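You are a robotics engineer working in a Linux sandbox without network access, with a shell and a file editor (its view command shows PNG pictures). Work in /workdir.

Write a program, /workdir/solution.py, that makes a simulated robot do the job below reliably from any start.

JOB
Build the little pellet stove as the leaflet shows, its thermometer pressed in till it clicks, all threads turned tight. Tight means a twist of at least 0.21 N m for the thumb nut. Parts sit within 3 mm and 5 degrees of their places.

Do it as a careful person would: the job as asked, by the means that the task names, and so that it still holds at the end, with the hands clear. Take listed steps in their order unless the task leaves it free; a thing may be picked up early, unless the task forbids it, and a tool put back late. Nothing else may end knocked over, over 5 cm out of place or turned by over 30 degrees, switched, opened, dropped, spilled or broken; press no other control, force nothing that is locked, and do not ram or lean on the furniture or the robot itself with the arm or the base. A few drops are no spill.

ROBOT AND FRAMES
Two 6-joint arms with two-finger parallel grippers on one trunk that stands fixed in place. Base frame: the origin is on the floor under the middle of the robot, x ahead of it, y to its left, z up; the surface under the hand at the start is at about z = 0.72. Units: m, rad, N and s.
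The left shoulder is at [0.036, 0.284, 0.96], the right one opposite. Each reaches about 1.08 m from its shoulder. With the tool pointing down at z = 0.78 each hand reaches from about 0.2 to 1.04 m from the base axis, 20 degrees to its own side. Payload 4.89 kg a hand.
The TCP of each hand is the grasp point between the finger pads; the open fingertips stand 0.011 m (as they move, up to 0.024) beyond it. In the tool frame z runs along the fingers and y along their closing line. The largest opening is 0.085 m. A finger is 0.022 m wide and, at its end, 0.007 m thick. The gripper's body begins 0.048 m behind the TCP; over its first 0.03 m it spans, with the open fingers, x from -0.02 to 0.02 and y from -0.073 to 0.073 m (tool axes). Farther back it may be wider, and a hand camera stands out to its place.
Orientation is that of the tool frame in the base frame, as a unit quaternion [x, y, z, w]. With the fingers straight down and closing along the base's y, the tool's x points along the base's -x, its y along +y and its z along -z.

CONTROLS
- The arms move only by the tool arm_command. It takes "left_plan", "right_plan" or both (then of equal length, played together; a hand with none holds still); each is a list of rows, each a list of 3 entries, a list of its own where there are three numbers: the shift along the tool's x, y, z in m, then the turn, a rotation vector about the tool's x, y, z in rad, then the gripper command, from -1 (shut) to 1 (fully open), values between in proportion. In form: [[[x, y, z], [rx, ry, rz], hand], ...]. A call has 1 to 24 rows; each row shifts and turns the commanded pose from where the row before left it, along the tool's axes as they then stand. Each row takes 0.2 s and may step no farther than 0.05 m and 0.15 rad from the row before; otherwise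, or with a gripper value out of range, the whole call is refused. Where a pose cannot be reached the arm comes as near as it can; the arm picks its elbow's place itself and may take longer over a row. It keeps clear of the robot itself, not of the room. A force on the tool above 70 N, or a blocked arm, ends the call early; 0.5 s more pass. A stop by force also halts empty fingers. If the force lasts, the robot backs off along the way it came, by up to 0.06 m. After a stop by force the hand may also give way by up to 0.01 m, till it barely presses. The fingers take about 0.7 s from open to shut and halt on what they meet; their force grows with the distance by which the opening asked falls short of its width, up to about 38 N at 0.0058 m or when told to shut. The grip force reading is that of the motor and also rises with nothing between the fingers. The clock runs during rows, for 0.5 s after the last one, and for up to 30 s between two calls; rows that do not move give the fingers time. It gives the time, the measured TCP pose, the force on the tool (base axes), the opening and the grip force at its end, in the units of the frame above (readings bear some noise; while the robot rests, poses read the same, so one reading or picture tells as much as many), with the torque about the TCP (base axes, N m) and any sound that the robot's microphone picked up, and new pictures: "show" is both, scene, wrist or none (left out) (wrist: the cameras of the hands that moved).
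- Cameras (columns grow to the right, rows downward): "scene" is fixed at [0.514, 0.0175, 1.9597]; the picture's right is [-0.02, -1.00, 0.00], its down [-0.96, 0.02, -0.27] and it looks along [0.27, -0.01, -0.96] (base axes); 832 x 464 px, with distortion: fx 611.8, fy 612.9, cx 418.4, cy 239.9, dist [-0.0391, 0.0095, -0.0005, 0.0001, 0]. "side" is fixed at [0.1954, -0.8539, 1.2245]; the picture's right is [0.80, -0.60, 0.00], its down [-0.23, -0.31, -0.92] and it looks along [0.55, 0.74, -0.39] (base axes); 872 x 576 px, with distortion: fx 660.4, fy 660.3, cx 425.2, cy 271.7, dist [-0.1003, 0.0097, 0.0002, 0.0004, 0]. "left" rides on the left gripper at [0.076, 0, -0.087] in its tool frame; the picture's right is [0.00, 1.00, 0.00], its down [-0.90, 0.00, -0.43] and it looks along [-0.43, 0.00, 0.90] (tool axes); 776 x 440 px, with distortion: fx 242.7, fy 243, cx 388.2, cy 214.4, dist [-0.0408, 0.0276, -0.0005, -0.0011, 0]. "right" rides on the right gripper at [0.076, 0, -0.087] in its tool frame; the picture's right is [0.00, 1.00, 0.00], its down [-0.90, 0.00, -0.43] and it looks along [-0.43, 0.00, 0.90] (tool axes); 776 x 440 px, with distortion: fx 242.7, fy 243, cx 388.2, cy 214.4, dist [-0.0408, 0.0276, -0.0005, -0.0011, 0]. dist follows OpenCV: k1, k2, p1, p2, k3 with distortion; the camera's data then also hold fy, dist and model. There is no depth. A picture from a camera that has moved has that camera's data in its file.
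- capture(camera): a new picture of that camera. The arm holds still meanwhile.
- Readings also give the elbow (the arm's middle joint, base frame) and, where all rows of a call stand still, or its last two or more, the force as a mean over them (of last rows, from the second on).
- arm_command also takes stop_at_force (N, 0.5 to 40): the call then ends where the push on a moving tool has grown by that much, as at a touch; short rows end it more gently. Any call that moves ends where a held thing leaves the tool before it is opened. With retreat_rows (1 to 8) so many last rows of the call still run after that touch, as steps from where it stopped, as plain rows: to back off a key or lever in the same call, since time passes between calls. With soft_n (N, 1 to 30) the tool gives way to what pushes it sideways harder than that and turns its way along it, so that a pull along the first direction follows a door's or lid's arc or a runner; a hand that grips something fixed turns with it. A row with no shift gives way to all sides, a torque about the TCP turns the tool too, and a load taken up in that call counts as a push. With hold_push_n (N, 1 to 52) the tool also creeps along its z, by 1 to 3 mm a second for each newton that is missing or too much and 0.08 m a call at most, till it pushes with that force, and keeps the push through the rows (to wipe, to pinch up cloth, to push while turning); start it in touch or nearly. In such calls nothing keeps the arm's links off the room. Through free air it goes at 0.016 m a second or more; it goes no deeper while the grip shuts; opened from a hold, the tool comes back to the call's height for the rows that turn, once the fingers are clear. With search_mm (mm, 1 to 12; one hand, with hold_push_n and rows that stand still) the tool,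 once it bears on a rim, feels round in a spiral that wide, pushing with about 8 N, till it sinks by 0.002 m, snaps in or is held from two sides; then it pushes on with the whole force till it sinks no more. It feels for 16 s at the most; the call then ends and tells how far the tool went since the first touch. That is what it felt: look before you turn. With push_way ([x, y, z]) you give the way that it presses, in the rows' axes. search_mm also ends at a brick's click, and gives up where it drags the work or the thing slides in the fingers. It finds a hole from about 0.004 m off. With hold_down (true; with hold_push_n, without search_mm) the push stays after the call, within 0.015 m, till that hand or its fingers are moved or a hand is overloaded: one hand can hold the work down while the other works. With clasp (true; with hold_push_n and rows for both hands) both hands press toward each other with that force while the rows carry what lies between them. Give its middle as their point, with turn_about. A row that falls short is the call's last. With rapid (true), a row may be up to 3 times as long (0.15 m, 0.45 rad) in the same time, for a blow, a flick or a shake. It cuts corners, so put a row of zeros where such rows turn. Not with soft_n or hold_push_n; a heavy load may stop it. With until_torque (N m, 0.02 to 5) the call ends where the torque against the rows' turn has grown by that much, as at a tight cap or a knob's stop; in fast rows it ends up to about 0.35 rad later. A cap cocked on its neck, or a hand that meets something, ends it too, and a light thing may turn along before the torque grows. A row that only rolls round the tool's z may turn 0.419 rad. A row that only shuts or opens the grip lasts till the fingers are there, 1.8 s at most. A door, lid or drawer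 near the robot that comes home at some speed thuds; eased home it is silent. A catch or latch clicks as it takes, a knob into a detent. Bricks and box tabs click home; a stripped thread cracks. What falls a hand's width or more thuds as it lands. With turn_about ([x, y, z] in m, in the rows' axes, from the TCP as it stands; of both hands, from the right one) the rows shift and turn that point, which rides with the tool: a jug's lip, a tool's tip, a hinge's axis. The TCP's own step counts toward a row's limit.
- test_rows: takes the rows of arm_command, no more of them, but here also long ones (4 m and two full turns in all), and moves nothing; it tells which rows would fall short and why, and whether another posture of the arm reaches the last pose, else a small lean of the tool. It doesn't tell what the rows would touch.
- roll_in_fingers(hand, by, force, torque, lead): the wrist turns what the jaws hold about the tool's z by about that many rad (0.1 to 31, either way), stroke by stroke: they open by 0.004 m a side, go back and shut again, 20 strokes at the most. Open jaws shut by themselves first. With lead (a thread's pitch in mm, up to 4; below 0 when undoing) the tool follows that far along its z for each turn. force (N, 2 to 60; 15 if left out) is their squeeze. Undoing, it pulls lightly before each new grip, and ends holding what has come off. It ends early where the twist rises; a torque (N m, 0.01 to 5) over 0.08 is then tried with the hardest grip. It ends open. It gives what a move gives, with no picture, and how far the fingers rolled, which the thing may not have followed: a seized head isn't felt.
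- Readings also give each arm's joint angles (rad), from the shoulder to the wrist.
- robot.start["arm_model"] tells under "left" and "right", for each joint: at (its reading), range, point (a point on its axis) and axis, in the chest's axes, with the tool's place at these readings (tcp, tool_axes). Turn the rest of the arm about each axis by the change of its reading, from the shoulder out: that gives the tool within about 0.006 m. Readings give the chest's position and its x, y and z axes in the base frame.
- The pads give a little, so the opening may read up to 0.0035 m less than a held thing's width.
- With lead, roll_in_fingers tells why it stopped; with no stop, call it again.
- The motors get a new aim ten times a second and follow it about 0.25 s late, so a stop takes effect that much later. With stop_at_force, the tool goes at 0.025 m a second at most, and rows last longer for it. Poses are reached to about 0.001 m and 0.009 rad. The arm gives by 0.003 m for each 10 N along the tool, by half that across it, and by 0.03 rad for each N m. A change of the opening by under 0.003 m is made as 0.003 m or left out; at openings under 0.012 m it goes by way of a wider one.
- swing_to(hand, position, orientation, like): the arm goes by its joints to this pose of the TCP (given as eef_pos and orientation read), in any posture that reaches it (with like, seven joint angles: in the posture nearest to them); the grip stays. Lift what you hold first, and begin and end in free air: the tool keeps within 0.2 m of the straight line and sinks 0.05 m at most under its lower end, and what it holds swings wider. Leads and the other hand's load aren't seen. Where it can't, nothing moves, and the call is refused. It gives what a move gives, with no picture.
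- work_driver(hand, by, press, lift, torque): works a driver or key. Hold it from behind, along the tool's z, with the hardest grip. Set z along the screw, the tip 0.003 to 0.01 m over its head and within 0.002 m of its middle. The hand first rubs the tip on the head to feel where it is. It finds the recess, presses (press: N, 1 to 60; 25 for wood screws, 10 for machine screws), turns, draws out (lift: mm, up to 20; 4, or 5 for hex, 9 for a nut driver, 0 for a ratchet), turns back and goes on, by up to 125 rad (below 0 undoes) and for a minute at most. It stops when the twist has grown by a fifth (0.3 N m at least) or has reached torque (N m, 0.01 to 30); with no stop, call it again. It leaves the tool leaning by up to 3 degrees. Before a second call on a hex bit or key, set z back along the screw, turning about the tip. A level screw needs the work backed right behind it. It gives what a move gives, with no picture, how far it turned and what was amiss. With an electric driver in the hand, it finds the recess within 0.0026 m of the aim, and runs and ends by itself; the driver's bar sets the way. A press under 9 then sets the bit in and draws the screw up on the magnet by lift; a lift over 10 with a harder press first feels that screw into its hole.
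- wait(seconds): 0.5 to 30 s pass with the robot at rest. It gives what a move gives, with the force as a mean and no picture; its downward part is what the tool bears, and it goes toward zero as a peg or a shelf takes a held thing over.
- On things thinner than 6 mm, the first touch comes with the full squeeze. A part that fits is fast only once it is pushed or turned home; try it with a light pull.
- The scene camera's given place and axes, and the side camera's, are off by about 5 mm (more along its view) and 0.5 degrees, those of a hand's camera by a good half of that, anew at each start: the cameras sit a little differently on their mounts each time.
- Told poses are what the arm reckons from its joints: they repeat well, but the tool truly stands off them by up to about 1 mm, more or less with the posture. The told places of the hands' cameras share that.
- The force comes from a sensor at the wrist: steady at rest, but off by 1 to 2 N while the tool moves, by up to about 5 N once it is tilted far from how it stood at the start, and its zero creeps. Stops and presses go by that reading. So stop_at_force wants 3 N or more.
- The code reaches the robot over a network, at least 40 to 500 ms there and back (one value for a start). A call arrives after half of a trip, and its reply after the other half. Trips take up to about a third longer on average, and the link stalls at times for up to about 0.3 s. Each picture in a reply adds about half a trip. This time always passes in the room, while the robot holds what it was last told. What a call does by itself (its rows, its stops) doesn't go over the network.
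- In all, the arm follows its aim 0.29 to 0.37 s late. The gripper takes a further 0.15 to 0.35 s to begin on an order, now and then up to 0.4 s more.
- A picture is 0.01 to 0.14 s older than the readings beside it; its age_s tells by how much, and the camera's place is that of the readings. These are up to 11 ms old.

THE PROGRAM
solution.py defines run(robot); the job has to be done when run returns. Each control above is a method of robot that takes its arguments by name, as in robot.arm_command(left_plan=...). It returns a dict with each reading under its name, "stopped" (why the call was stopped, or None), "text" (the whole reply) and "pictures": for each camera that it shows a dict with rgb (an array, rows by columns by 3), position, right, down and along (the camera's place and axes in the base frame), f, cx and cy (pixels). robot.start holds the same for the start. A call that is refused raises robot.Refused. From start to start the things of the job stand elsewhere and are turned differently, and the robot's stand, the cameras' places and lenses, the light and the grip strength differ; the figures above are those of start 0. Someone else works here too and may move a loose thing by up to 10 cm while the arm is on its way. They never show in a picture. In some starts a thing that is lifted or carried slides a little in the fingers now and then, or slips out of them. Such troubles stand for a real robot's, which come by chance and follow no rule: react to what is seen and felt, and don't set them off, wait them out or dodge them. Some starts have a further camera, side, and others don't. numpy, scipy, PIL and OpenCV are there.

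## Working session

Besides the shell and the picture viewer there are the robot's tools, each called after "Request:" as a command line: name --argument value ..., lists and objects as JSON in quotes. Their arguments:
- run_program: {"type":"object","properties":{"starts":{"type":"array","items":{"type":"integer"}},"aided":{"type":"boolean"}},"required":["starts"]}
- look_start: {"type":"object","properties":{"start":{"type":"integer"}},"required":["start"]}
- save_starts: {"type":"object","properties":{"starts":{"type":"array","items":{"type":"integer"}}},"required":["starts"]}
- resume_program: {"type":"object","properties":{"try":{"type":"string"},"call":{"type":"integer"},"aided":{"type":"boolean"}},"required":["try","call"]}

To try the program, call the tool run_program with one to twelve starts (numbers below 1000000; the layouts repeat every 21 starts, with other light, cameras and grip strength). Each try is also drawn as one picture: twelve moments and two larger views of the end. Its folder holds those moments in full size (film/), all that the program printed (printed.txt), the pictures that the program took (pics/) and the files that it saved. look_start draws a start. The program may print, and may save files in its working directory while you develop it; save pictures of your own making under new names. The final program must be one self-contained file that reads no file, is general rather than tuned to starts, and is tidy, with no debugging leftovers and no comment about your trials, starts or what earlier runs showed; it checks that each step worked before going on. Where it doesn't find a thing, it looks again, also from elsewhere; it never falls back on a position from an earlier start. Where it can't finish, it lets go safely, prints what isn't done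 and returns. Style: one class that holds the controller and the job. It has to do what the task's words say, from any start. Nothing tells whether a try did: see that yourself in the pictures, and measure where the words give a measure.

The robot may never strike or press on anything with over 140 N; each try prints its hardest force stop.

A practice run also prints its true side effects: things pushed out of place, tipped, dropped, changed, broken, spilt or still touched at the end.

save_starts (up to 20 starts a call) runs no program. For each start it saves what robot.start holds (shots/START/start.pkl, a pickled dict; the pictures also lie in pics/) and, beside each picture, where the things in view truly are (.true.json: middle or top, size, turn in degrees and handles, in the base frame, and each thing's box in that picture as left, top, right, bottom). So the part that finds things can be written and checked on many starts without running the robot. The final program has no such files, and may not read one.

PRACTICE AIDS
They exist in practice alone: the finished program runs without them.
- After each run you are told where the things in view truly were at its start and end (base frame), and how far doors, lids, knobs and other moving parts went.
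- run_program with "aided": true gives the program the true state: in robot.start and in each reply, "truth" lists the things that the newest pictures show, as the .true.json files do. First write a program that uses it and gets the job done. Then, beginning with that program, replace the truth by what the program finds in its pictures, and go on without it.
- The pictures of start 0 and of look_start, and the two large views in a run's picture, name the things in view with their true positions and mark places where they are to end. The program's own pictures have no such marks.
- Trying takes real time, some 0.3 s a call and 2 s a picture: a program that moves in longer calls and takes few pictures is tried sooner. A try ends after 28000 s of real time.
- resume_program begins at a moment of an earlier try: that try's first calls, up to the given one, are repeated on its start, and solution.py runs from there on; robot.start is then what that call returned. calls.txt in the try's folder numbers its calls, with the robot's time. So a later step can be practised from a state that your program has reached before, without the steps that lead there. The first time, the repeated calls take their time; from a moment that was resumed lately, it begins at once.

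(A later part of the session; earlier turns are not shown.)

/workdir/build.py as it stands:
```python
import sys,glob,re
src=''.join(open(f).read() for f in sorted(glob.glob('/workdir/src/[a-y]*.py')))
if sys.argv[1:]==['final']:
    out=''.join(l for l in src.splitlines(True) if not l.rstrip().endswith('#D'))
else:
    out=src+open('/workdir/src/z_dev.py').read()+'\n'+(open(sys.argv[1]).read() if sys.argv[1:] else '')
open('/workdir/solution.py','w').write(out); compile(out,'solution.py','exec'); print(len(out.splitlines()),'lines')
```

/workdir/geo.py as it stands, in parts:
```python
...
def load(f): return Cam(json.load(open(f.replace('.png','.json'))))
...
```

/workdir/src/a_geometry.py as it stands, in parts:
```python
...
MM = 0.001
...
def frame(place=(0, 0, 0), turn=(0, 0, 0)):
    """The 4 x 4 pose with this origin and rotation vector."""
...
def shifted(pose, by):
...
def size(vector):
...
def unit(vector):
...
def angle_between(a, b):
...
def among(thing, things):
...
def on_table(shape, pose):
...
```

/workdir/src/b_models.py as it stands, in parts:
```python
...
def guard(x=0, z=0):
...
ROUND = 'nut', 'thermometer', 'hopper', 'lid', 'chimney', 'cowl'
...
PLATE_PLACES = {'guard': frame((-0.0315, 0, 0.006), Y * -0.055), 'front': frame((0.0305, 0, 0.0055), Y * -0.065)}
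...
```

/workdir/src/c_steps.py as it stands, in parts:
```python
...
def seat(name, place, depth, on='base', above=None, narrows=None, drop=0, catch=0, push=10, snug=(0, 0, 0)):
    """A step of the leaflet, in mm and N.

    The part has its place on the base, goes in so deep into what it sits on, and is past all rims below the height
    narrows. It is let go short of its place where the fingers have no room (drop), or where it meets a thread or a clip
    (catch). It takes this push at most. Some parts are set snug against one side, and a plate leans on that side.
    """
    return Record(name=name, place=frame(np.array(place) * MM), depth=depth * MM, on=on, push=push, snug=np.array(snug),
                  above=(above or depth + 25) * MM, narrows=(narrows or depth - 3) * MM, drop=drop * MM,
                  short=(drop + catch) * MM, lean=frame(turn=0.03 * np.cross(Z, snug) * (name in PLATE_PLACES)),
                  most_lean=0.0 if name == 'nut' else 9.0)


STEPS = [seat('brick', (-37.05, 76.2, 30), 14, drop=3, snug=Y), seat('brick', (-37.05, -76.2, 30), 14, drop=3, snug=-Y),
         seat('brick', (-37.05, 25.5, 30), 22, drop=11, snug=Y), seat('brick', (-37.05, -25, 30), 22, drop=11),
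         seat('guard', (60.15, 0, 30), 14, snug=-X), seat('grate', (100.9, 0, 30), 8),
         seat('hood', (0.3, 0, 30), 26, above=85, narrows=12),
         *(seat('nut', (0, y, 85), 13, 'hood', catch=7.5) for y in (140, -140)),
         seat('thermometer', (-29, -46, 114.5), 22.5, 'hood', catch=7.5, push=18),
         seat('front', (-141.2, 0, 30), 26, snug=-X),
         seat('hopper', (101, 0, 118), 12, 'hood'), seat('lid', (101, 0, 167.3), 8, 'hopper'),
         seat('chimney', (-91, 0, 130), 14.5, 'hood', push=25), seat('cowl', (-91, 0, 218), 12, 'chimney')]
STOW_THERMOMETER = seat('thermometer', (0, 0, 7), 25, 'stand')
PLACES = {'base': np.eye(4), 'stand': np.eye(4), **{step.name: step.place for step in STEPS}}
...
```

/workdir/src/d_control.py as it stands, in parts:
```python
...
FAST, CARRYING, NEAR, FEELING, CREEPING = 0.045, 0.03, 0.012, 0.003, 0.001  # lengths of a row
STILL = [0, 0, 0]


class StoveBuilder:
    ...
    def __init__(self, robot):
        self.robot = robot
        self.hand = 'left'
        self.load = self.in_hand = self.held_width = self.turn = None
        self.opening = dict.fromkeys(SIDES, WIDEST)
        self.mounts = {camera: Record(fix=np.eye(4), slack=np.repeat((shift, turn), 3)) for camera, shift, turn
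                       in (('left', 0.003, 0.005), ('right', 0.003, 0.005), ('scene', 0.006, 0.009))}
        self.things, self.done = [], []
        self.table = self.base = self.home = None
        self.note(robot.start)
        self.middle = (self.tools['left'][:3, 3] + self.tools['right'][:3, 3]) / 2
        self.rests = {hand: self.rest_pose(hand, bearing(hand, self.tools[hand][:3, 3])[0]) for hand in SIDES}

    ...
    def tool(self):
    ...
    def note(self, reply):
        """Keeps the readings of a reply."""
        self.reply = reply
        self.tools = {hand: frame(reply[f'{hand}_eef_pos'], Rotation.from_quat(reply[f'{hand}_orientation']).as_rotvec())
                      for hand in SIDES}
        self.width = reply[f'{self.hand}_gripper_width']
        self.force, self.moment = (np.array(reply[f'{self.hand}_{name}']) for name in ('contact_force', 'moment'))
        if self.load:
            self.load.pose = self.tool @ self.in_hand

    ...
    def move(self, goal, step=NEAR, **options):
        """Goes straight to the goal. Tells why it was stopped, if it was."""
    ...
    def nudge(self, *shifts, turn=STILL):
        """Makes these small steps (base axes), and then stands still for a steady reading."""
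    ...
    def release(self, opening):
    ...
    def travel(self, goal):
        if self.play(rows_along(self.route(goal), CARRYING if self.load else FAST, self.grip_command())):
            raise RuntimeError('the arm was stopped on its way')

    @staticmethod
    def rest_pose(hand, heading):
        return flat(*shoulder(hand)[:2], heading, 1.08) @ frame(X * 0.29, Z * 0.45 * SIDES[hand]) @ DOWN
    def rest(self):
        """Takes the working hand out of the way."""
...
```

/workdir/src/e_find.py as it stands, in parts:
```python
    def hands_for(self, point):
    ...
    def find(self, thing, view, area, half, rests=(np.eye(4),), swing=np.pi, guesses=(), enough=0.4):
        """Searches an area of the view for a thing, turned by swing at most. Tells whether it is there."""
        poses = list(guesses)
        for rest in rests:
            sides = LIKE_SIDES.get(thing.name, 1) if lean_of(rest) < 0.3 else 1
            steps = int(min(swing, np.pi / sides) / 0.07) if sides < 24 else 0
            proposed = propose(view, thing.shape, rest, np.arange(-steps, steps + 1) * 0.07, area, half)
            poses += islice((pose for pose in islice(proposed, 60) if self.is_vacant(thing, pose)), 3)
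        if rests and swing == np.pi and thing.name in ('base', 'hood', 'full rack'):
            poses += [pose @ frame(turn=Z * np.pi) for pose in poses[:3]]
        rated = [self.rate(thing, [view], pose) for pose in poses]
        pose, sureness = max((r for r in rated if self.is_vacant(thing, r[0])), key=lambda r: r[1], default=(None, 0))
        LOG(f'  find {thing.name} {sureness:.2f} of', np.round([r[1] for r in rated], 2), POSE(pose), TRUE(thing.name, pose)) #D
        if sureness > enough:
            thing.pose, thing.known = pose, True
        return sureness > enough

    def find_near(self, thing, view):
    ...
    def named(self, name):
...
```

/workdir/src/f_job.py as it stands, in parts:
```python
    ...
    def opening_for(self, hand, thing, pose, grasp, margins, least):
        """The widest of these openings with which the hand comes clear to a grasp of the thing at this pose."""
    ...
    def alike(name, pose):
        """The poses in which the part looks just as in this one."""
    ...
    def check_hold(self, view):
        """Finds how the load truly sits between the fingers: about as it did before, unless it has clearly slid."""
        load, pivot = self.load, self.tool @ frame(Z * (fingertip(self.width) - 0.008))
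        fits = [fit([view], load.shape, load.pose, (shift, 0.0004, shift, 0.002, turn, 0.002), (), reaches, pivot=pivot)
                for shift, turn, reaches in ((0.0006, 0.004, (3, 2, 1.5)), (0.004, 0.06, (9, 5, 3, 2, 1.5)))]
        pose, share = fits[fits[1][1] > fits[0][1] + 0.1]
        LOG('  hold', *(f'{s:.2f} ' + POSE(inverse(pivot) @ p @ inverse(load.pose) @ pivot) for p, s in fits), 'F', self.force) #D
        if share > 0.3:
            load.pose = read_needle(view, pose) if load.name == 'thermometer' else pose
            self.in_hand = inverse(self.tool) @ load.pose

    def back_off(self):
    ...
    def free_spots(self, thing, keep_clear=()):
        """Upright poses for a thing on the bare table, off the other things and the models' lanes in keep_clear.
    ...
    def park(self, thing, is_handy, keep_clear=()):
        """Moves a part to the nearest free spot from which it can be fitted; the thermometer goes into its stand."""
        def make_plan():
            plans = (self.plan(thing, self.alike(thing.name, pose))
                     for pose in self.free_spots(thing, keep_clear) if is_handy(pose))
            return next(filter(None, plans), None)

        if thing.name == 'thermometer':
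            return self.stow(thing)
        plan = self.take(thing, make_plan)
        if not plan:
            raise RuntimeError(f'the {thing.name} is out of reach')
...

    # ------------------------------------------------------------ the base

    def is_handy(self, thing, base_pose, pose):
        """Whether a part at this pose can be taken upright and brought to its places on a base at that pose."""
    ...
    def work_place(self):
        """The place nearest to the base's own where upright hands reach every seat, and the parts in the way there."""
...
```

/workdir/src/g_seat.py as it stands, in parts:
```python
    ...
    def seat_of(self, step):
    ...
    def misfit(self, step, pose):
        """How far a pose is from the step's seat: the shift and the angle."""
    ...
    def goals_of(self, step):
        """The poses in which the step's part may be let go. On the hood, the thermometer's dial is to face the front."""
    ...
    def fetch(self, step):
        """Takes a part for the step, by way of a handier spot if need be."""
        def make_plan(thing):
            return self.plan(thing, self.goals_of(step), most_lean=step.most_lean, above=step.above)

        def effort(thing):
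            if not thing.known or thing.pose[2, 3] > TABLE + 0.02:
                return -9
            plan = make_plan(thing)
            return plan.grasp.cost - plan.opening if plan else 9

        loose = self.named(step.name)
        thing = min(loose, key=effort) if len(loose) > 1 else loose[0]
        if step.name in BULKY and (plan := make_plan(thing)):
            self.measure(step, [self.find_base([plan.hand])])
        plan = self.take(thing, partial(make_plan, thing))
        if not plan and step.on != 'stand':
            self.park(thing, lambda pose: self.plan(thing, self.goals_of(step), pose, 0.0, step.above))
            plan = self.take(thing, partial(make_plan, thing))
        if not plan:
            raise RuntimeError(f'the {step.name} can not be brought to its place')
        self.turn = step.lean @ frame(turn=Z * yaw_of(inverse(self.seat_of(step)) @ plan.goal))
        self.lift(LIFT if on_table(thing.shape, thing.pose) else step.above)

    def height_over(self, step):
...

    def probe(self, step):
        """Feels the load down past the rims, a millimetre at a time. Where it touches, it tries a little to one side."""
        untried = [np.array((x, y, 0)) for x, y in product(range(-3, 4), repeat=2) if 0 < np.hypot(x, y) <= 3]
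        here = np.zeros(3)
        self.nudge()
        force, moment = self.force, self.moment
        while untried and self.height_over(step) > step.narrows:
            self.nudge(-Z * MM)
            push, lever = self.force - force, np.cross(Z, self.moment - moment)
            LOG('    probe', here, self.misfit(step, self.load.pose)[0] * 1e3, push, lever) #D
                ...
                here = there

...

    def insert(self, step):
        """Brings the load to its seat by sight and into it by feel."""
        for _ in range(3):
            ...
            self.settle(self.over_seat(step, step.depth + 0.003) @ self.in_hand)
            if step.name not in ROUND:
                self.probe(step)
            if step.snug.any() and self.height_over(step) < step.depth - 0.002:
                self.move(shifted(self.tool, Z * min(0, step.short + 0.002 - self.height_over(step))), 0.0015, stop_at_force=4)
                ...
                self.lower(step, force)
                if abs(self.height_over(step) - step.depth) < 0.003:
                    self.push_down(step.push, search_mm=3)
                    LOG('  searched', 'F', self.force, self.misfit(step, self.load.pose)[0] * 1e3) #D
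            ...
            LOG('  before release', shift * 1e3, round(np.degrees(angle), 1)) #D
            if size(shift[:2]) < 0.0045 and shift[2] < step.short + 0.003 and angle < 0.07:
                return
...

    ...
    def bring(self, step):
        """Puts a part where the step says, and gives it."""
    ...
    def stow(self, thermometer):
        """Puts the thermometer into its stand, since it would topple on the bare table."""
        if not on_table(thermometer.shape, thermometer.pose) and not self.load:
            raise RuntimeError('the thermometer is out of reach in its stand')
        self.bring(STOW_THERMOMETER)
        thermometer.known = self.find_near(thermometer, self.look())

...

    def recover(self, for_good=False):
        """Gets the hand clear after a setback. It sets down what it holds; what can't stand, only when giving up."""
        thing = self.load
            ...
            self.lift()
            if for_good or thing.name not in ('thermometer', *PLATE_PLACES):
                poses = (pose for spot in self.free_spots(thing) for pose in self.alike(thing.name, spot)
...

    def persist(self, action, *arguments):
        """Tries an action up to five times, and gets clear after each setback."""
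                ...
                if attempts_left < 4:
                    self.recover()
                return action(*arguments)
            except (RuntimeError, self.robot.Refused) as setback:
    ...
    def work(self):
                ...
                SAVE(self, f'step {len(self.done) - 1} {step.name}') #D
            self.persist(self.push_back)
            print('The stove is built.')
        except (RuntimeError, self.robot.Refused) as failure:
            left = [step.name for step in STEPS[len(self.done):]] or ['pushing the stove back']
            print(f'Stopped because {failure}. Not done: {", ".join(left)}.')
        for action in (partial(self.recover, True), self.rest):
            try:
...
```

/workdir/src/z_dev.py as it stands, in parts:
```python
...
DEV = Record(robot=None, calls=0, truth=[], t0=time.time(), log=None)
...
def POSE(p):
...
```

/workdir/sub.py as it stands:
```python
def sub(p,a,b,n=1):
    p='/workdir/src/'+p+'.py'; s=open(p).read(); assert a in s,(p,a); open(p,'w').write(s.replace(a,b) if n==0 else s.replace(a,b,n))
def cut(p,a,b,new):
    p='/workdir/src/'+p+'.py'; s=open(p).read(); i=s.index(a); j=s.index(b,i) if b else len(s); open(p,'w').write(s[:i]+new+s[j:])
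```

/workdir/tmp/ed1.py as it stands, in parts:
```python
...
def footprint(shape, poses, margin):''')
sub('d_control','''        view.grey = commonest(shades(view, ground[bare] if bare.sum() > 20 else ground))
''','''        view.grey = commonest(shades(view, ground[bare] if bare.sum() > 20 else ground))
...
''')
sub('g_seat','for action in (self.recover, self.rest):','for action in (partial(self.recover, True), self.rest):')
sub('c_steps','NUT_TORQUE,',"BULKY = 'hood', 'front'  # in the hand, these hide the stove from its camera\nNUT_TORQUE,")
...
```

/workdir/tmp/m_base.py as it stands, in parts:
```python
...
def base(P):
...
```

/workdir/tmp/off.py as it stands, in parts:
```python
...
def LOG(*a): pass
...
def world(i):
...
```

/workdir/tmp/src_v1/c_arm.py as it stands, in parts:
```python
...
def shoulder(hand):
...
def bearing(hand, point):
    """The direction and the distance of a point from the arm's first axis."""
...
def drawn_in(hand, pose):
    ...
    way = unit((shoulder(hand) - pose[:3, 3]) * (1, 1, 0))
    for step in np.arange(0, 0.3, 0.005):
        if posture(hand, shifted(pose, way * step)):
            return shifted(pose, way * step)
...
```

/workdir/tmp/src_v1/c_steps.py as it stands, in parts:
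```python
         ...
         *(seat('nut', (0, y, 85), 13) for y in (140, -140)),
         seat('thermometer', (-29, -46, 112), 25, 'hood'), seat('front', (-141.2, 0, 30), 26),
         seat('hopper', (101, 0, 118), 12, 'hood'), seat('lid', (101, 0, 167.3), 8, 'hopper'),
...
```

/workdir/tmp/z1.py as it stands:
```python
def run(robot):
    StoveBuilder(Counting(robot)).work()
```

```bash
cd /workdir; cat > tmp/ed2.py <<'EOF'
from sub import *
# --- arm
sub('c_arm','''    for step in np.arange(0, 0.3, 0.005):
        if posture''','''    for step in np.arange(0, min(0.3, bearing(hand, pose[:3, 3])[1] - 0.7), 0.005):
        if posture''')
sub('c_steps','''                  short=(drop + catch) * MM, lean=frame(turn=0.03 * np.cross(Z, snug) * (name in PLATE_PLACES)),''',
'''                  short=(drop + catch) * MM, lean=frame(turn=0.04 * np.cross(Z, snug) * (name in PLATE_PLACES)),''')
sub('c_steps',"seat('front', (-141.2, 0, 30), 26, snug=-X)","seat('front', (-141.2, 0, 30), 26)")
sub('c_steps',"seat('brick', (-37.05, 25.5, 30), 22, drop=11, snug=Y), seat('brick', (-37.05, -25, 30), 22, drop=11),",
 "seat('brick', (-37.05, 25.5, 30), 22, narrows=11, drop=10, snug=Y), seat('brick', (-37.05, -25, 30), 22, narrows=11, drop=10),")
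sub('c_steps',"seat('thermometer', (0, 0, 7), 25, 'stand')","seat('thermometer', (0, 0, 11.5), 20.5, 'stand')")
# --- control
sub('d_control','''        self.force, self.moment = (np.array(reply[f'{self.hand}_{name}']) for name in ('contact_force', 'moment'))
''','''        self.force = np.array(reply[f'{self.hand}_contact_force'])
        self.moment = reply[f'{self.hand}_moment'] + np.cross(SENSOR_BACK * self.tool[:3, 2], self.force)
''')
sub('d_control','STILL = [0, 0, 0]\n','STILL = [0, 0, 0]\nSENSOR_BACK = 0.14  # about this point behind the TCP the moment reads with the least noise\n')
sub('d_control','''            raise RuntimeError('the arm was stopped on its way')
''','''            raise RuntimeError('the arm was stopped on its way')
        if size((goal - self.tool)[:3, 3]) > 0.02 or angle_between(goal, self.tool) > 0.15:
            raise RuntimeError('the arm did not get where it was sent')
''')
sub('d_control',"self.load = self.in_hand = self.held_width = self.turn = None","self.load = self.in_hand = self.held_width = self.turn = self.errand = None")
# --- job
sub('f_job','''fits[fits[1][1] > fits[0][1] + 0.1]''','''fits[fits[1][1] > fits[0][1] + 0.05]''')
sub('f_job','''        def make_plan():
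            plans = (self.plan(thing, self.alike(thing.name, pose))
                     for pose in self.free_spots(thing, keep_clear) if is_handy(pose))
            return next(filter(None, plans), None)

        if thing.name == 'thermometer':
            return self.stow(thing)
''','''        def make_plan():
            poses = islice(filter(is_handy, islice(self.free_spots(thing, keep_clear), 1500)), 20)
            return next(filter(None, (self.plan(thing, self.alike(thing.name, pose)) for pose in poses)), None)

        if thing.name == 'thermometer':
            return self.stow(thing)
        if thing.name == 'guard':
            return self.draw_rack(thing, is_handy)
''')
sub('f_job','''    # ------------------------------------------------------------ the base
''','''    def draw_rack(self, guard, is_handy):
        """Grips the guard askew, as the arm is too short to grip it squarely, and draws its rack a little nearer by it."""
        rack = self.named('rack')[0]

        def make_plan():
            way = unit((shoulder(self.hands_for(guard.pose[:3, 3])[0]) - guard.pose[:3, 3]) * (1, 1, 0))
            moves = product(np.arange(0.015, 0.041, 0.005), np.radians([0, 10, -10, 20, -20]))
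            for length, turn in sorted(moves, key=lambda move: move[0] + 0.05 * abs(move[1])):
                motion = frame(rack.pose[:3, 3] + way * length, Z * turn) @ frame(-rack.pose[:3, 3])
                plan = is_handy(shifted(motion @ guard.pose, way * -0.005))
                for skew in np.radians([3, -3, 6, -6, 9, -9, 12, -12, 15, -15]) if plan else ():
                    grasp = Record(**{**vars(plan.grasp), 'pose': plan.grasp.pose @ frame(turn=X * skew)})
                    opening = self.opening_for(plan.hand, guard, guard.pose, grasp, (0.018,), 0.002)
                    if opening:
                        LOG('  draw rack', length, turn, skew) #D
                        return Record(hand=plan.hand, grasp=grasp, opening=opening, motion=motion,
                                      end=motion @ guard.pose @ plan.grasp.pose)
            return None

        plan = self.take(guard, make_plan)
        if not plan:
            raise RuntimeError('the guard is out of reach')
        before = self.load.pose
        self.move(plan.end, 0.002)
        self.release(plan.opening)
        guard.pose = before
        for thing in self.things:
            if thing is rack or (thing.name in PLATE_PLACES and not on_table(thing.shape, thing.pose)):
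                thing.pose = plan.motion @ thing.pose
        self.back_off()

    # ------------------------------------------------------------ the base
''')
# --- seat
sub('g_seat','''            self.park(thing, lambda pose: self.plan(thing, self.goals_of(step), pose, 0.0, step.above))
''','''            most_lean = 0.6 if step.name == 'guard' else 0.0
            self.park(thing, lambda pose: self.plan(thing, self.goals_of(step), pose, most_lean, step.above))
''')
sub('g_seat','''        self.turn = step.lean @''','''        self.errand, self.turn = step, step.lean @''')
cut('g_seat','    def probe(','    def insert(','''    def feel(self):
        """Gives a function that tells how force and moment have changed from what they are now, at rest."""
        self.nudge()
        force, moment = self.force, self.moment
        return lambda: (self.force - force, self.moment - moment)

    def probe(self, step, level):
        """Feels the load down to this height, a millimetre at a time. Where it touches, it tries a little to one side."""
        untried = [np.array((x, y, 0)) for x, y in product(range(-3, 4), repeat=2) if 0 < np.hypot(x, y) <= 3]
        here, change = np.zeros(3), self.feel()
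        while untried and self.height_over(step) > level:
            self.nudge(-Z * MM)
            force, moment = change()
            LOG('    probe', here, self.misfit(step, self.load.pose)[0] * 1e3, force, np.cross(Z, moment)) #D
            if force[2] > 1.5 or size(moment) > 0.1:
                away = np.cross(moment, Z) / max(0.1, size(moment))
                away *= -1 if force @ away < -0.6 - force[2] / 2 else 1
                there = untried.pop(np.argmin([size(o) + 0.5 * size(o - here) - (o - here) @ away for o in untried]))
                self.nudge(Z * 2 * MM, (there - here) * MM)
                here = there

    def rub_in(self, step):
        """Lets the load bear lightly and rubs it to and fro, lane by lane, till it has sunk past its rims."""
        along, aside = self.seat_of(step)[:3, :2].T * MM
        change = self.feel()
        for lane in (0, 0, 1, -2, 3, -4, 5, -6, 3):
            while change()[0][2] < 2.5:
                if self.height_over(step) < step.narrows:
                    return
                self.nudge(-Z * MM)
                LOG('    probe', np.array([0, lane, 0]), self.misfit(step, self.load.pose)[0] * 1e3, change()[0], np.cross(Z, change()[1])) #D
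            self.nudge(aside * lane, *[along] * 3, *[-along] * 6, *[along] * 3)
            LOG('  rubbed', lane, self.misfit(step, self.load.pose)[0] * 1e3, *change()) #D

    def set_snug(self, step):
        """Slides the load over to the side that it is to rest against."""
        way, change = self.seat_of(step)[:3, :3] @ step.snug, self.feel()
        for _ in range(4):
            self.nudge(way * MM)
            LOG('    snug', self.misfit(step, self.load.pose)[0] * 1e3, *change()) #D
            if change()[1] @ np.cross(Z, way) > 0.07:
                break

''')
sub('g_seat','''            if step.name not in ROUND:
                self.probe(step)
''','''            if step.name == 'hood':
                self.probe(step, step.depth - 0.0035)
                self.rub_in(step)
            elif step.name not in ROUND:
                self.probe(step, step.narrows)
''')
sub('g_seat','''                if abs(self.height_over(step) - step.depth) < 0.003:
''','''                if step.name in ROUND and self.height_over(step) > max(step.depth - 0.003, step.short + 0.002):
''')
sub('g_seat','''shift[2] < step.short + 0.003 and''','''shift[2] < step.short + (0.002 if step.drop else 0.003) and''')
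sub('g_seat','''        self.bring(STOW_THERMOMETER)
''','''        self.persist(self.bring, STOW_THERMOMETER)
''')
sub('g_seat','''        if not on_table(thermometer.shape, thermometer.pose) and not self.load:''','''        if not on_table(thermometer.shape, thermometer.pose):''')
sub('g_seat','''    def recover(self, for_good=False):
        """Gets the hand clear after a setback. It sets down what it holds; what can't stand, only when giving up."""''',
'''    def recover(self, step=None):
        """Gets the hand clear after a setback and sets down its load, unless that can't stand and its step is to be tried again."""''')
sub('g_seat','''            if for_good or thing.name not in ('thermometer', *PLATE_PLACES):''','''            if step is not self.errand or thing.name not in ('thermometer', *PLATE_PLACES):''')
sub('g_seat','''                    self.recover()
''','''                    self.recover(*arguments)
''')
sub('g_seat','(partial(self.recover, True), self.rest)','(self.recover, self.rest)')
sub('e_find','''        if sureness > enough:
            thing.pose, thing.known = pose, True
        return sureness > enough
''','''        found = sureness > enough * (0.8 if thing.name in ('base', 'hopper') else 1)
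        if found:
            thing.pose, thing.known = pose, True
        return found
''')
sub('g_seat',"            self.persist(self.push_back)\n","            self.persist(self.push_back)\n            LOG('tilts', [(t['name'], t['tilt']) for t in DEV.truth if t['tilt']]) #D\n")
EOF
./py tmp/ed2.py && python3 build.py tmp/z1.py; cat > tmp/t.py <<'EOF'
from off import *
import off
def LOG2(*a): print(*a)
off.LOG=LOG2
for i in (8,15,1):
    b=world(i); g=b.named('guard')[0]; step=STEPS[4]
    goal,bl=b.work_place(); b.base.pose=goal
    b.things=[t for t in b.things if t.name!='brick' and not among(t,bl)]
    t0=time.time()
    p=b.plan(g,b.goals_of(step),above=step.above); print(i,p and (p.hand,p.grasp.lean),time.time()-t0)
    def take(thing,mp):
        p=mp(); print(p and (p.hand,p.grasp.lean,POSE(p.grasp.pose)),time.time()-t0); raise RuntimeError
    b.take=take
    try: b.draw_rack(g,lambda pose:b.plan(g,b.goals_of(step),pose,0.6,step.above))
    except RuntimeError: pass
EOF
./py tmp/t.py
```

```text
1792 lines
work place 0.31 (701.7 67.9 720.0 | 0.00 0.00 0.00) ['brick']
8 None 0.03239870071411133
  draw rack 0.015 0.0 -0.05235987755982989
('right', np.float64(0.2617993877991494), '(-0.0 -74.2 59.8 | -120.95 -120.12 -19.03)') 0.07273626327514648
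work place 0.36 (722.1 53.0 720.0 | 0.00 0.00 0.00) ['brick', 'nut']
15 None 0.01495051383972168
  draw rack 0.015 0.3490658503988659 -0.20943951023931956
('right', np.float64(0.2617993877991494), '(0.0 74.2 59.8 | 112.24 115.39 -3.02)') 0.09866905212402344
work place 0.42 (722.1 53.0 720.0 | 0.00 0.00 0.00) ['brick', 'lid', 'nut']
1 ('right', np.float64(0.2617993877991494)) 0.025426864624023438
  draw rack 0.015 0.0 0.05235987755982989
('right', np.float64(0.1308996938995747), '(-0.0 -72.1 60.2 | -121.78 122.19 4.80)') 0.04681897163391113
```

```bash
cd /workdir; ls; ls runs | tail -20; wc -l src/*.py solution.py; nproc; free -g
```

```text
base0.py
build.py
dev.py
geo.py
lg.sh
mont.py
pics
py
runs
shots
solution.py
src
start0
sub.py
tmp
truth.py
zoom.py
015_start17
016_start0
017_start2
017_start38
017_start59
017_start7
018_start38
019_start38
020_start38
021_start38
022_start80
022_start84
022_start86
022_start91
023_start101
023_start105
023_start107
023_start112
023_start113
023_start117
   227 src/a_geometry.py
    76 src/b_models.py
   168 src/c_arm.py
    30 src/c_steps.py
   294 src/c_vision.py
   205 src/d_control.py
   173 src/e_find.py
   261 src/f_job.py
   312 src/g_seat.py
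    43 src/z_dev.py
  1792 solution.py
  3581 total
2
               total        used        free      shared  buff/cache   available
Mem:               3           0           3           0           0           3
Swap:              0           0           0
```

```bash
cd /workdir; cat src/a_geometry.py src/b_models.py
```

```text
"""Builds the little pellet stove: finds the parts by fitting solid models to pictures, then seats them by feel."""
from functools import cache, partial
from itertools import islice, product
from types import SimpleNamespace as Record

import cv2
import numpy as np
from scipy.spatial.transform import Rotation

X, Y, Z = np.eye(3)
MM = 0.001
TABLE = 0.72


# ---------------------------------------------------------------- frames

def frame(place=(0, 0, 0), turn=(0, 0, 0)):
    """The 4 x 4 pose with this origin and rotation vector."""
    pose = np.eye(4)
    pose[:3, :3] = cv2.Rodrigues(np.array(turn, float))[0]
    pose[:3, 3] = place
    return pose


def flat(x, y, yaw=0.0, z=TABLE):
    return frame((x, y, z), Z * yaw)


def inverse(pose):
    return np.linalg.inv(pose)


def carry(pose, points):
    return np.asarray(points, float) @ pose[:3, :3].T + pose[:3, 3]


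def ground_of(pose):
    """The level pose on the table under this one."""
    return flat(*pose[:2, 3], yaw_of(pose))


def shifted(pose, by):
    return frame(by) @ pose


def turn_of(pose):
    return Rotation.from_matrix(pose[:3, :3]).as_rotvec()


def yaw_of(pose):
    return np.arctan2(pose[1, 0] - pose[0, 1], pose[0, 0] + pose[1, 1])


def lean_of(pose):
    return np.arccos(min(1.0, abs(pose[2, 2])))


def size(vector):
    return np.linalg.norm(vector, axis=-1)


def unit(vector):
    return vector / np.maximum(size(vector), 1e-12)[..., None]


def direction(angle):
    return np.array([np.cos(angle), np.sin(angle)])


def apart(a, b):
    """The distance between two poses, seen from above."""
    return size(a[:2, 3] - b[:2, 3])


def angle_between(a, b):
    return np.arccos(np.clip((np.sum(a[:3, :3] * b[:3, :3]) - 1) / 2, -1, 1))


def among(thing, things):
    return any(thing is other for other in things)


def between(a, b, share):
    """The pose this share of the way from a to b."""
    pose = a @ frame(turn=turn_of(inverse(a) @ b) * share)
    pose[:3, 3] = a[:3, 3] + (b[:3, 3] - a[:3, 3]) * share
    return pose


# ---------------------------------------------------------------- solids (their measures are given in mm)

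def prism(outline, axis, low, high, paint):
    """A convex outline (in the other two axes, in their order) drawn out along an axis."""
    outline, low, high = np.array(outline) * MM, low * MM, high * MM
    ends = [np.insert(outline, axis, level, axis=1) for level in (low, high)]
    along = np.eye(3)[axis]
    normals = unit(np.cross(np.roll(ends[0], -1, 0) - ends[0], along))
    normals *= np.sign(np.sum(normals * (ends[0] - ends[0].mean(0)), 1))[:, None]
    planes = np.vstack([np.c_[normals, np.sum(normals * ends[0], 1)], [*-along, -low], [*along, high]])
    edges = [np.stack(pair, 1) for pair in (ends, *((end, np.roll(end, 1, 0)) for end in ends))]
    return Record(planes=planes, edges=np.vstack(edges), paint=paint)


def box(xs, ys, zs, paint):
    return prism([(xs[0], ys[0]), (xs[1], ys[0]), (xs[1], ys[1]), (xs[0], ys[1])], 2, *zs, paint)


def fence(xs, ys, zs, wall, paint):
    """Four walls around an inner rectangle."""
    wide = ys[0] - wall, ys[1] + wall
    return [box((xs[0] - wall, xs[0]), wide, zs, paint), box((xs[1], xs[1] + wall), wide, zs, paint),
            box(xs, (wide[0], ys[0]), zs, paint), box(xs, (ys[1], wide[1]), zs, paint)]


def tube(radius, zs, paint, bore=0.0, at=(0, 0)):
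    return Record(radius=radius * MM, bore=bore * MM, zs=np.array(zs) * MM, at=np.array(at) * MM, paint=paint)


def moved(solid, by):
    """The solid shifted by a vector (m)."""
    if hasattr(solid, 'bore'):
        return Record(radius=solid.radius, bore=solid.bore, zs=solid.zs + by[2], at=solid.at + by[:2], paint=solid.paint)
    normals = solid.planes[:, :3]
    return Record(planes=np.c_[normals, solid.planes[:, 3] + normals @ by], edges=solid.edges + by, paint=solid.paint)


def model(solids, spacing):
    """A rigid thing made of prisms and upright tubes, with points along all its edges."""
    spacing *= MM
    prisms = [s for s in solids if hasattr(s, 'planes')]
    tubes = [s for s in solids if hasattr(s, 'bore')]
    points, tangents = [], []
    for a, b in (edge for s in prisms for edge in s.edges):
        count = max(1, round(size(b - a) / spacing))
        points.append(a + np.outer((np.arange(count) + 0.5) / count, b - a))
        tangents.append(np.tile(unit(b - a), (count, 1)))
    for s in tubes:
        for radius in filter(None, (s.radius, s.bore)):
            angles = np.linspace(0, 2 * np.pi, max(16, round(2 * np.pi * radius / spacing)), endpoint=False)
            ring = np.c_[np.cos(angles), np.sin(angles), 0 * angles]
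            points += [radius * ring + (*s.at, z) for z in s.zs]
            tangents += [np.cross(Z, ring)] * 2
    most = max((len(s.planes) for s in prisms), default=1)
    planes = np.array([np.resize(s.planes, (most, 4)) for s in prisms]).reshape(-1, most, 4)
    points = np.vstack(points)
    return Record(solids=solids, planes=planes, tubes=tubes, paints=np.array([s.paint for s in prisms + tubes]),
                  points=points, tangents=np.vstack(tangents), spacing=spacing, low=points.min(0), high=points.max(0))


def trace(shape, eye, rays):
    """For each ray the depth, normal and paint of the first surface that it meets."""
    depths, normals = [], []
    if len(shape.planes):
        slope = np.einsum('spk,nk->snp', shape.planes[..., :3], rays)
        slope[abs(slope) < 1e-9] = 1e-9
        cuts = (shape.planes[..., 3] - shape.planes[..., :3] @ eye)[:, None] / slope
        entries = np.where(slope < 0, cuts, -np.inf)
        entry = entries.max(2)
        hit = (entry < np.where(slope > 0, cuts, np.inf).min(2)) & (entry > 0)
        depths += list(np.where(hit, entry, np.inf))
        normals += [planes[face, :3] for planes, face in zip(shape.planes, entries.argmax(2))]
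    climb = np.where(abs(rays[:, 2]) < 1e-9, 1e-9, rays[:, 2])
    square = np.sum(rays[:, :2] ** 2, 1) + 1e-12
    for s in shape.tubes:
        off = eye[:2] - s.at
        middle = -(rays[:, :2] @ off) / square
        outer, inner = (middle ** 2 - (off @ off - r * r) / square for r in (s.radius, s.bore))
        half, hollow = np.sqrt(outer.clip(0)), np.sqrt(inner.clip(0))
        first, last = np.sort([(z - eye[2]) / climb for z in s.zs], 0)
        entry = np.maximum(first, middle - half)
        inside = abs(entry - middle) < hollow
        entry = np.where(inside, middle + hollow, entry)
        depths.append(np.where((entry < np.minimum(last, middle + half)) & (entry > 0), entry, np.inf))
        side = unit(np.c_[off + rays[:, :2] * entry[:, None], 0 * entry]) * np.where(inside, -1, 1)[:, None]
        normals.append(np.where((entry == first)[:, None], -np.sign(climb)[:, None] * Z, side))
    nearest, each = np.argmin(depths, 0), np.arange(len(rays))
    return np.array(depths)[nearest, each], np.array(normals)[nearest, each], shape.paints[nearest]


def distance(shape, points):
    """How far each point is from the model (a little short near corners, below zero inside)."""
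    gaps = [np.full(len(points), np.inf)]
    if len(shape.planes):
        gaps.append((shape.planes[..., :3] @ points.T - shape.planes[..., 3:]).max(1).min(0))
    for s in shape.tubes:
        radial = size(points[:, :2] - s.at)
        gaps.append(np.max([radial - s.radius, s.bore - radial if s.bore else radial - s.radius,
                            s.zs[0] - points[:, 2], points[:, 2] - s.zs[1]], 0))
    return np.min(gaps, 0)


def lowest(shape, pose):
    return carry(pose, shape.points)[:, 2].min()


def on_table(shape, pose):
    return min(lowest(shape, pose), pose[2, 3]) < TABLE + 0.003


def footprint(shape, poses, margin):
    """The convex outline on the table that holds the model in all these poses, with a margin round it."""
    points = np.vstack([carry(pose, shape.points)[:, :2] for pose in poses])
    ring = margin * direction(np.arange(8) * np.pi / 4).T
    return cv2.convexHull((cv2.convexHull(points.astype(np.float32)) + ring).reshape(-1, 2).astype(np.float32))


def overlap(a, b):
    """The area that two footprints share."""
    return cv2.intersectConvexConvex(a / MM, b / MM)[0] * MM * MM


def outline_points(shape, eye):
    """The model's edge points and their tangents, with the tubes' outlines as seen from the eye."""
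    points, tangents = [shape.points], [shape.tangents]
    for s in shape.tubes:
        way = eye[:2] - s.at
        count = int((s.zs[1] - s.zs[0]) / shape.spacing * 1.5)
        if size(way) > s.radius and count:
            spread = np.arccos(s.radius / size(way))
            levels = np.interp(np.arange(count) + 0.5, (0, count), s.zs)
            for angle in np.arctan2(way[1], way[0]) + np.array([-spread, spread]):
                foot = s.at + s.radius * direction(angle)
                points.append(np.c_[np.tile(foot, (count, 1)), levels])
                tangents.append(np.tile(Z, (count, 1)))
    return np.vstack(points), np.vstack(tangents)


# ---------------------------------------------------------------- the parts

IRON, BLACK, STEEL, RED, WOOD, CLAY, BRASS, GREEN, WHITE, SHEET, DARK_WOOD, SHADOW = range(12)
TONES = np.array([-0.7, -1.8, np.nan, np.nan, np.nan, 0.7, np.nan, np.nan, 0.8, np.nan, np.nan, np.nan])
# For each paint its redness, blueness and brightness against the table's (as logarithms), then their spreads.
COLOURS = np.array([(0.0, 0.01, -0.6, 0.08, 0.06, 0.25), (0.2, 0.0, -1.2, 0.4, 0.15, 0.5),
                    (-0.04, 0.02, -0.05, 0.08, 0.06, 0.3), (0.63, -0.08, -0.25, 0.2, 0.1, 0.3),
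                    (0.19, -0.27, -0.1, 0.08, 0.09, 0.22), (0.12, -0.27, 0.35, 0.07, 0.07, 0.2),
                    (0.18, -0.7, -0.15, 0.09, 0.2, 0.3), (-0.28, -0.12, -0.3, 0.16, 0.08, 0.3),
                    (0.02, -0.05, 0.47, 0.07, 0.07, 0.17), (0.07, -0.09, -0.2, 0.09, 0.1, 0.25),
                    (0.25, -0.32, -0.55, 0.12, 0.14, 0.35), (-0.16, -0.05, -0.75, 0.13, 0.07, 0.35)])
FAINT = 0.025


def mirrored(make):
    """The solids that make gives for the left side (1) and for the right side (-1)."""
    return make(1) + make(-1)


BASE = [box((-147, 142.5), (-115, 115), (19, 30), IRON), box((58.1, 62.2), (-91, 91), (30, 30.2), BLACK),
        box((62.2, 66), (-95, 95), (30, 44), IRON), *fence((-128.2, 54.1), (-102, 102), (30, 44), 4, IRON),
        *fence((71.3, 130.5), (-66.6, 66.6), (30, 38), 3, IRON),
        *mirrored(lambda s: [box((58.1, 62.2), (s * 91, s * 95), (30, 44), IRON),
                             box((-17.6, 17.6), (s * 115, s * 152), (19, 28.5), IRON),
                             tube(8, (28.5, 79), IRON, at=(0, s * 140)), tube(4, (79, 98), STEEL, at=(0, s * 140)),
                             box((-146.4, -143.5), (s * 82, s * 113), (30, 55.6), IRON),
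                             box((-139, -135.8), (s * 82, s * 113), (30, 55.6), IRON),
                             box((-143.5, -139), (s * 109.5, s * 113), (30, 55.6), IRON)])]
HOOD = [prism([(-110.5, 0), (110.5, 0), (110.5, 55), (70, 100), (-70, 100), (-110.5, 55)], 0, -134, 141, RED),
        box((-23, 47), (-8.7, 8.7), (116, 131.5), WOOD), tube(22, (100, 100.2), BLACK, at=(101, 0)),
        tube(28, (100, 114.5), STEEL, 24, (-91, 0)), tube(8, (100, 107), STEEL, 3, (-29, -46)),
        *mirrored(lambda s: [box((-14, 14), (s * 110.5, s * 152.5), (50, 55), RED),
                             tube(4.7, (55, 55.2), STEEL, at=(0, s * 140))])]
GRATE = [box((-25.2, 25.2), (-62.1, 62.1), (0, 3.8), IRON), *fence((-25.2, 25.2), (-62.1, 62.1), (0, 35.4), 2.5, IRON),
         *(box((-18, 18), (y - 3, y + 3), (3.8, 3.9), BLACK) for y in np.linspace(-50, 50, 8))]
RACK = [box((-45, 45), (-70, 70), (0, 6), DARK_WOOD),
        *mirrored(lambda s: [box((s * a, s * b), (-70, 70), (6, 24), DARK_WOOD) for a, b in ((20, 29), (33, 42))])]


def guard(x=0, z=0):
    return [box((x - 1.5, x + 1.5), (-90, 90), (z, z + 52), SHEET)]


def front(x=0, z=0):
    outline = np.add([(-108, 0), (108, 0), (108, 55), (68, 100), (-68, 100), (-108, 55)], (0, z))
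    return [prism(outline, 0, x - 1.5, x + 1.5, SHEET), box((x - 17, x - 1.5), (-24.5, 24.5), (z + 74, z + 94), WOOD)]


SHAPES = {name: model(solids, spacing) for name, solids, spacing in (
    ('base', BASE, 5), ('hood', HOOD, 4), ('rack', RACK, 4), ('full rack', RACK + guard(-34, 6) + front(26, 6), 4),
    ('stand', [box((-20, 20), (-20, 20), (0, 6), WOOD), tube(9, (6, 32), WOOD, 3.3)], 3),
    ('brick', [box((-90, 90), (-25, 25), (0, 22), CLAY)], 4),
    ('guard', guard(), 3), ('front', front(), 3),
    ('grate', GRATE, 4),
    ('nut', [tube(8, (0, 4), BRASS, 4.5), tube(14, (4, 15), BRASS, 4.5)], 2),
    ('thermometer', [tube(2.5, (0, 25), STEEL), tube(17, (25, 36.8), STEEL), tube(15.4, (36.8, 37), WHITE),
                     tube(1.4, (37, 37.2), BLACK)], 2),
    ('hopper', [tube(21.2, (0, 12), STEEL, 18), tube(27.9, (12, 57.3), GREEN, 24.8), tube(24.8, (12, 15), SHADOW, 18),
                tube(24.8, (15, 57.2), SHADOW, 24.75)], 3),
    ('lid', [tube(24, (0, 8), STEEL), tube(27.8, (8, 10.8), STEEL), tube(9.4, (10.8, 26), WOOD)], 3),
    ('chimney', [tube(23, (0, 100), STEEL, 20)], 3),
    ('cowl', [tube(18.4, (0, 11.7), IRON), tube(24, (11.7, 14.7), IRON), tube(23.9, (14.7, 14.9), BLACK),
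              tube(27, (25.1, 34), IRON)], 3))}
ROUND = 'nut', 'thermometer', 'hopper', 'lid', 'chimney', 'cowl'
LIKE_SIDES = {'brick': 2, 'guard': 2, 'grate': 2, 'rack': 2, 'stand': 4, **dict.fromkeys(ROUND, 24)}
NEEDLE = np.radians(135)
PLATE_PLACES = {'guard': frame((-0.0315, 0, 0.006), Y * -0.055), 'front': frame((0.0305, 0, 0.0055), Y * -0.065)}
# The table's top, and what stands round it: the house wall and its door frame, the railing, the leaflet, the next table.
TABLE_HALF = 0.41, 0.6
TOP = model([box((-410, 410), (-600, 600), (-1, 0), SHEET)], 15)
ROOM = model([box((-410, 410), (-600, 600), (-60, 0), SHEET), box((-2000, 1000), (600, 900), (-720, 1500), WHITE),
              box((-620, -400), (570, 700), (-720, 1500), WHITE), box((420, 600), (-2000, 700), (-720, 330), WOOD),
              prism([(185, 0), (335, 285), (420, 285), (420, 0)], 1, -1500, -110, WHITE),
              box((-410, 410), (-1500, -630), (-60, 90), GREEN)], 500)
```

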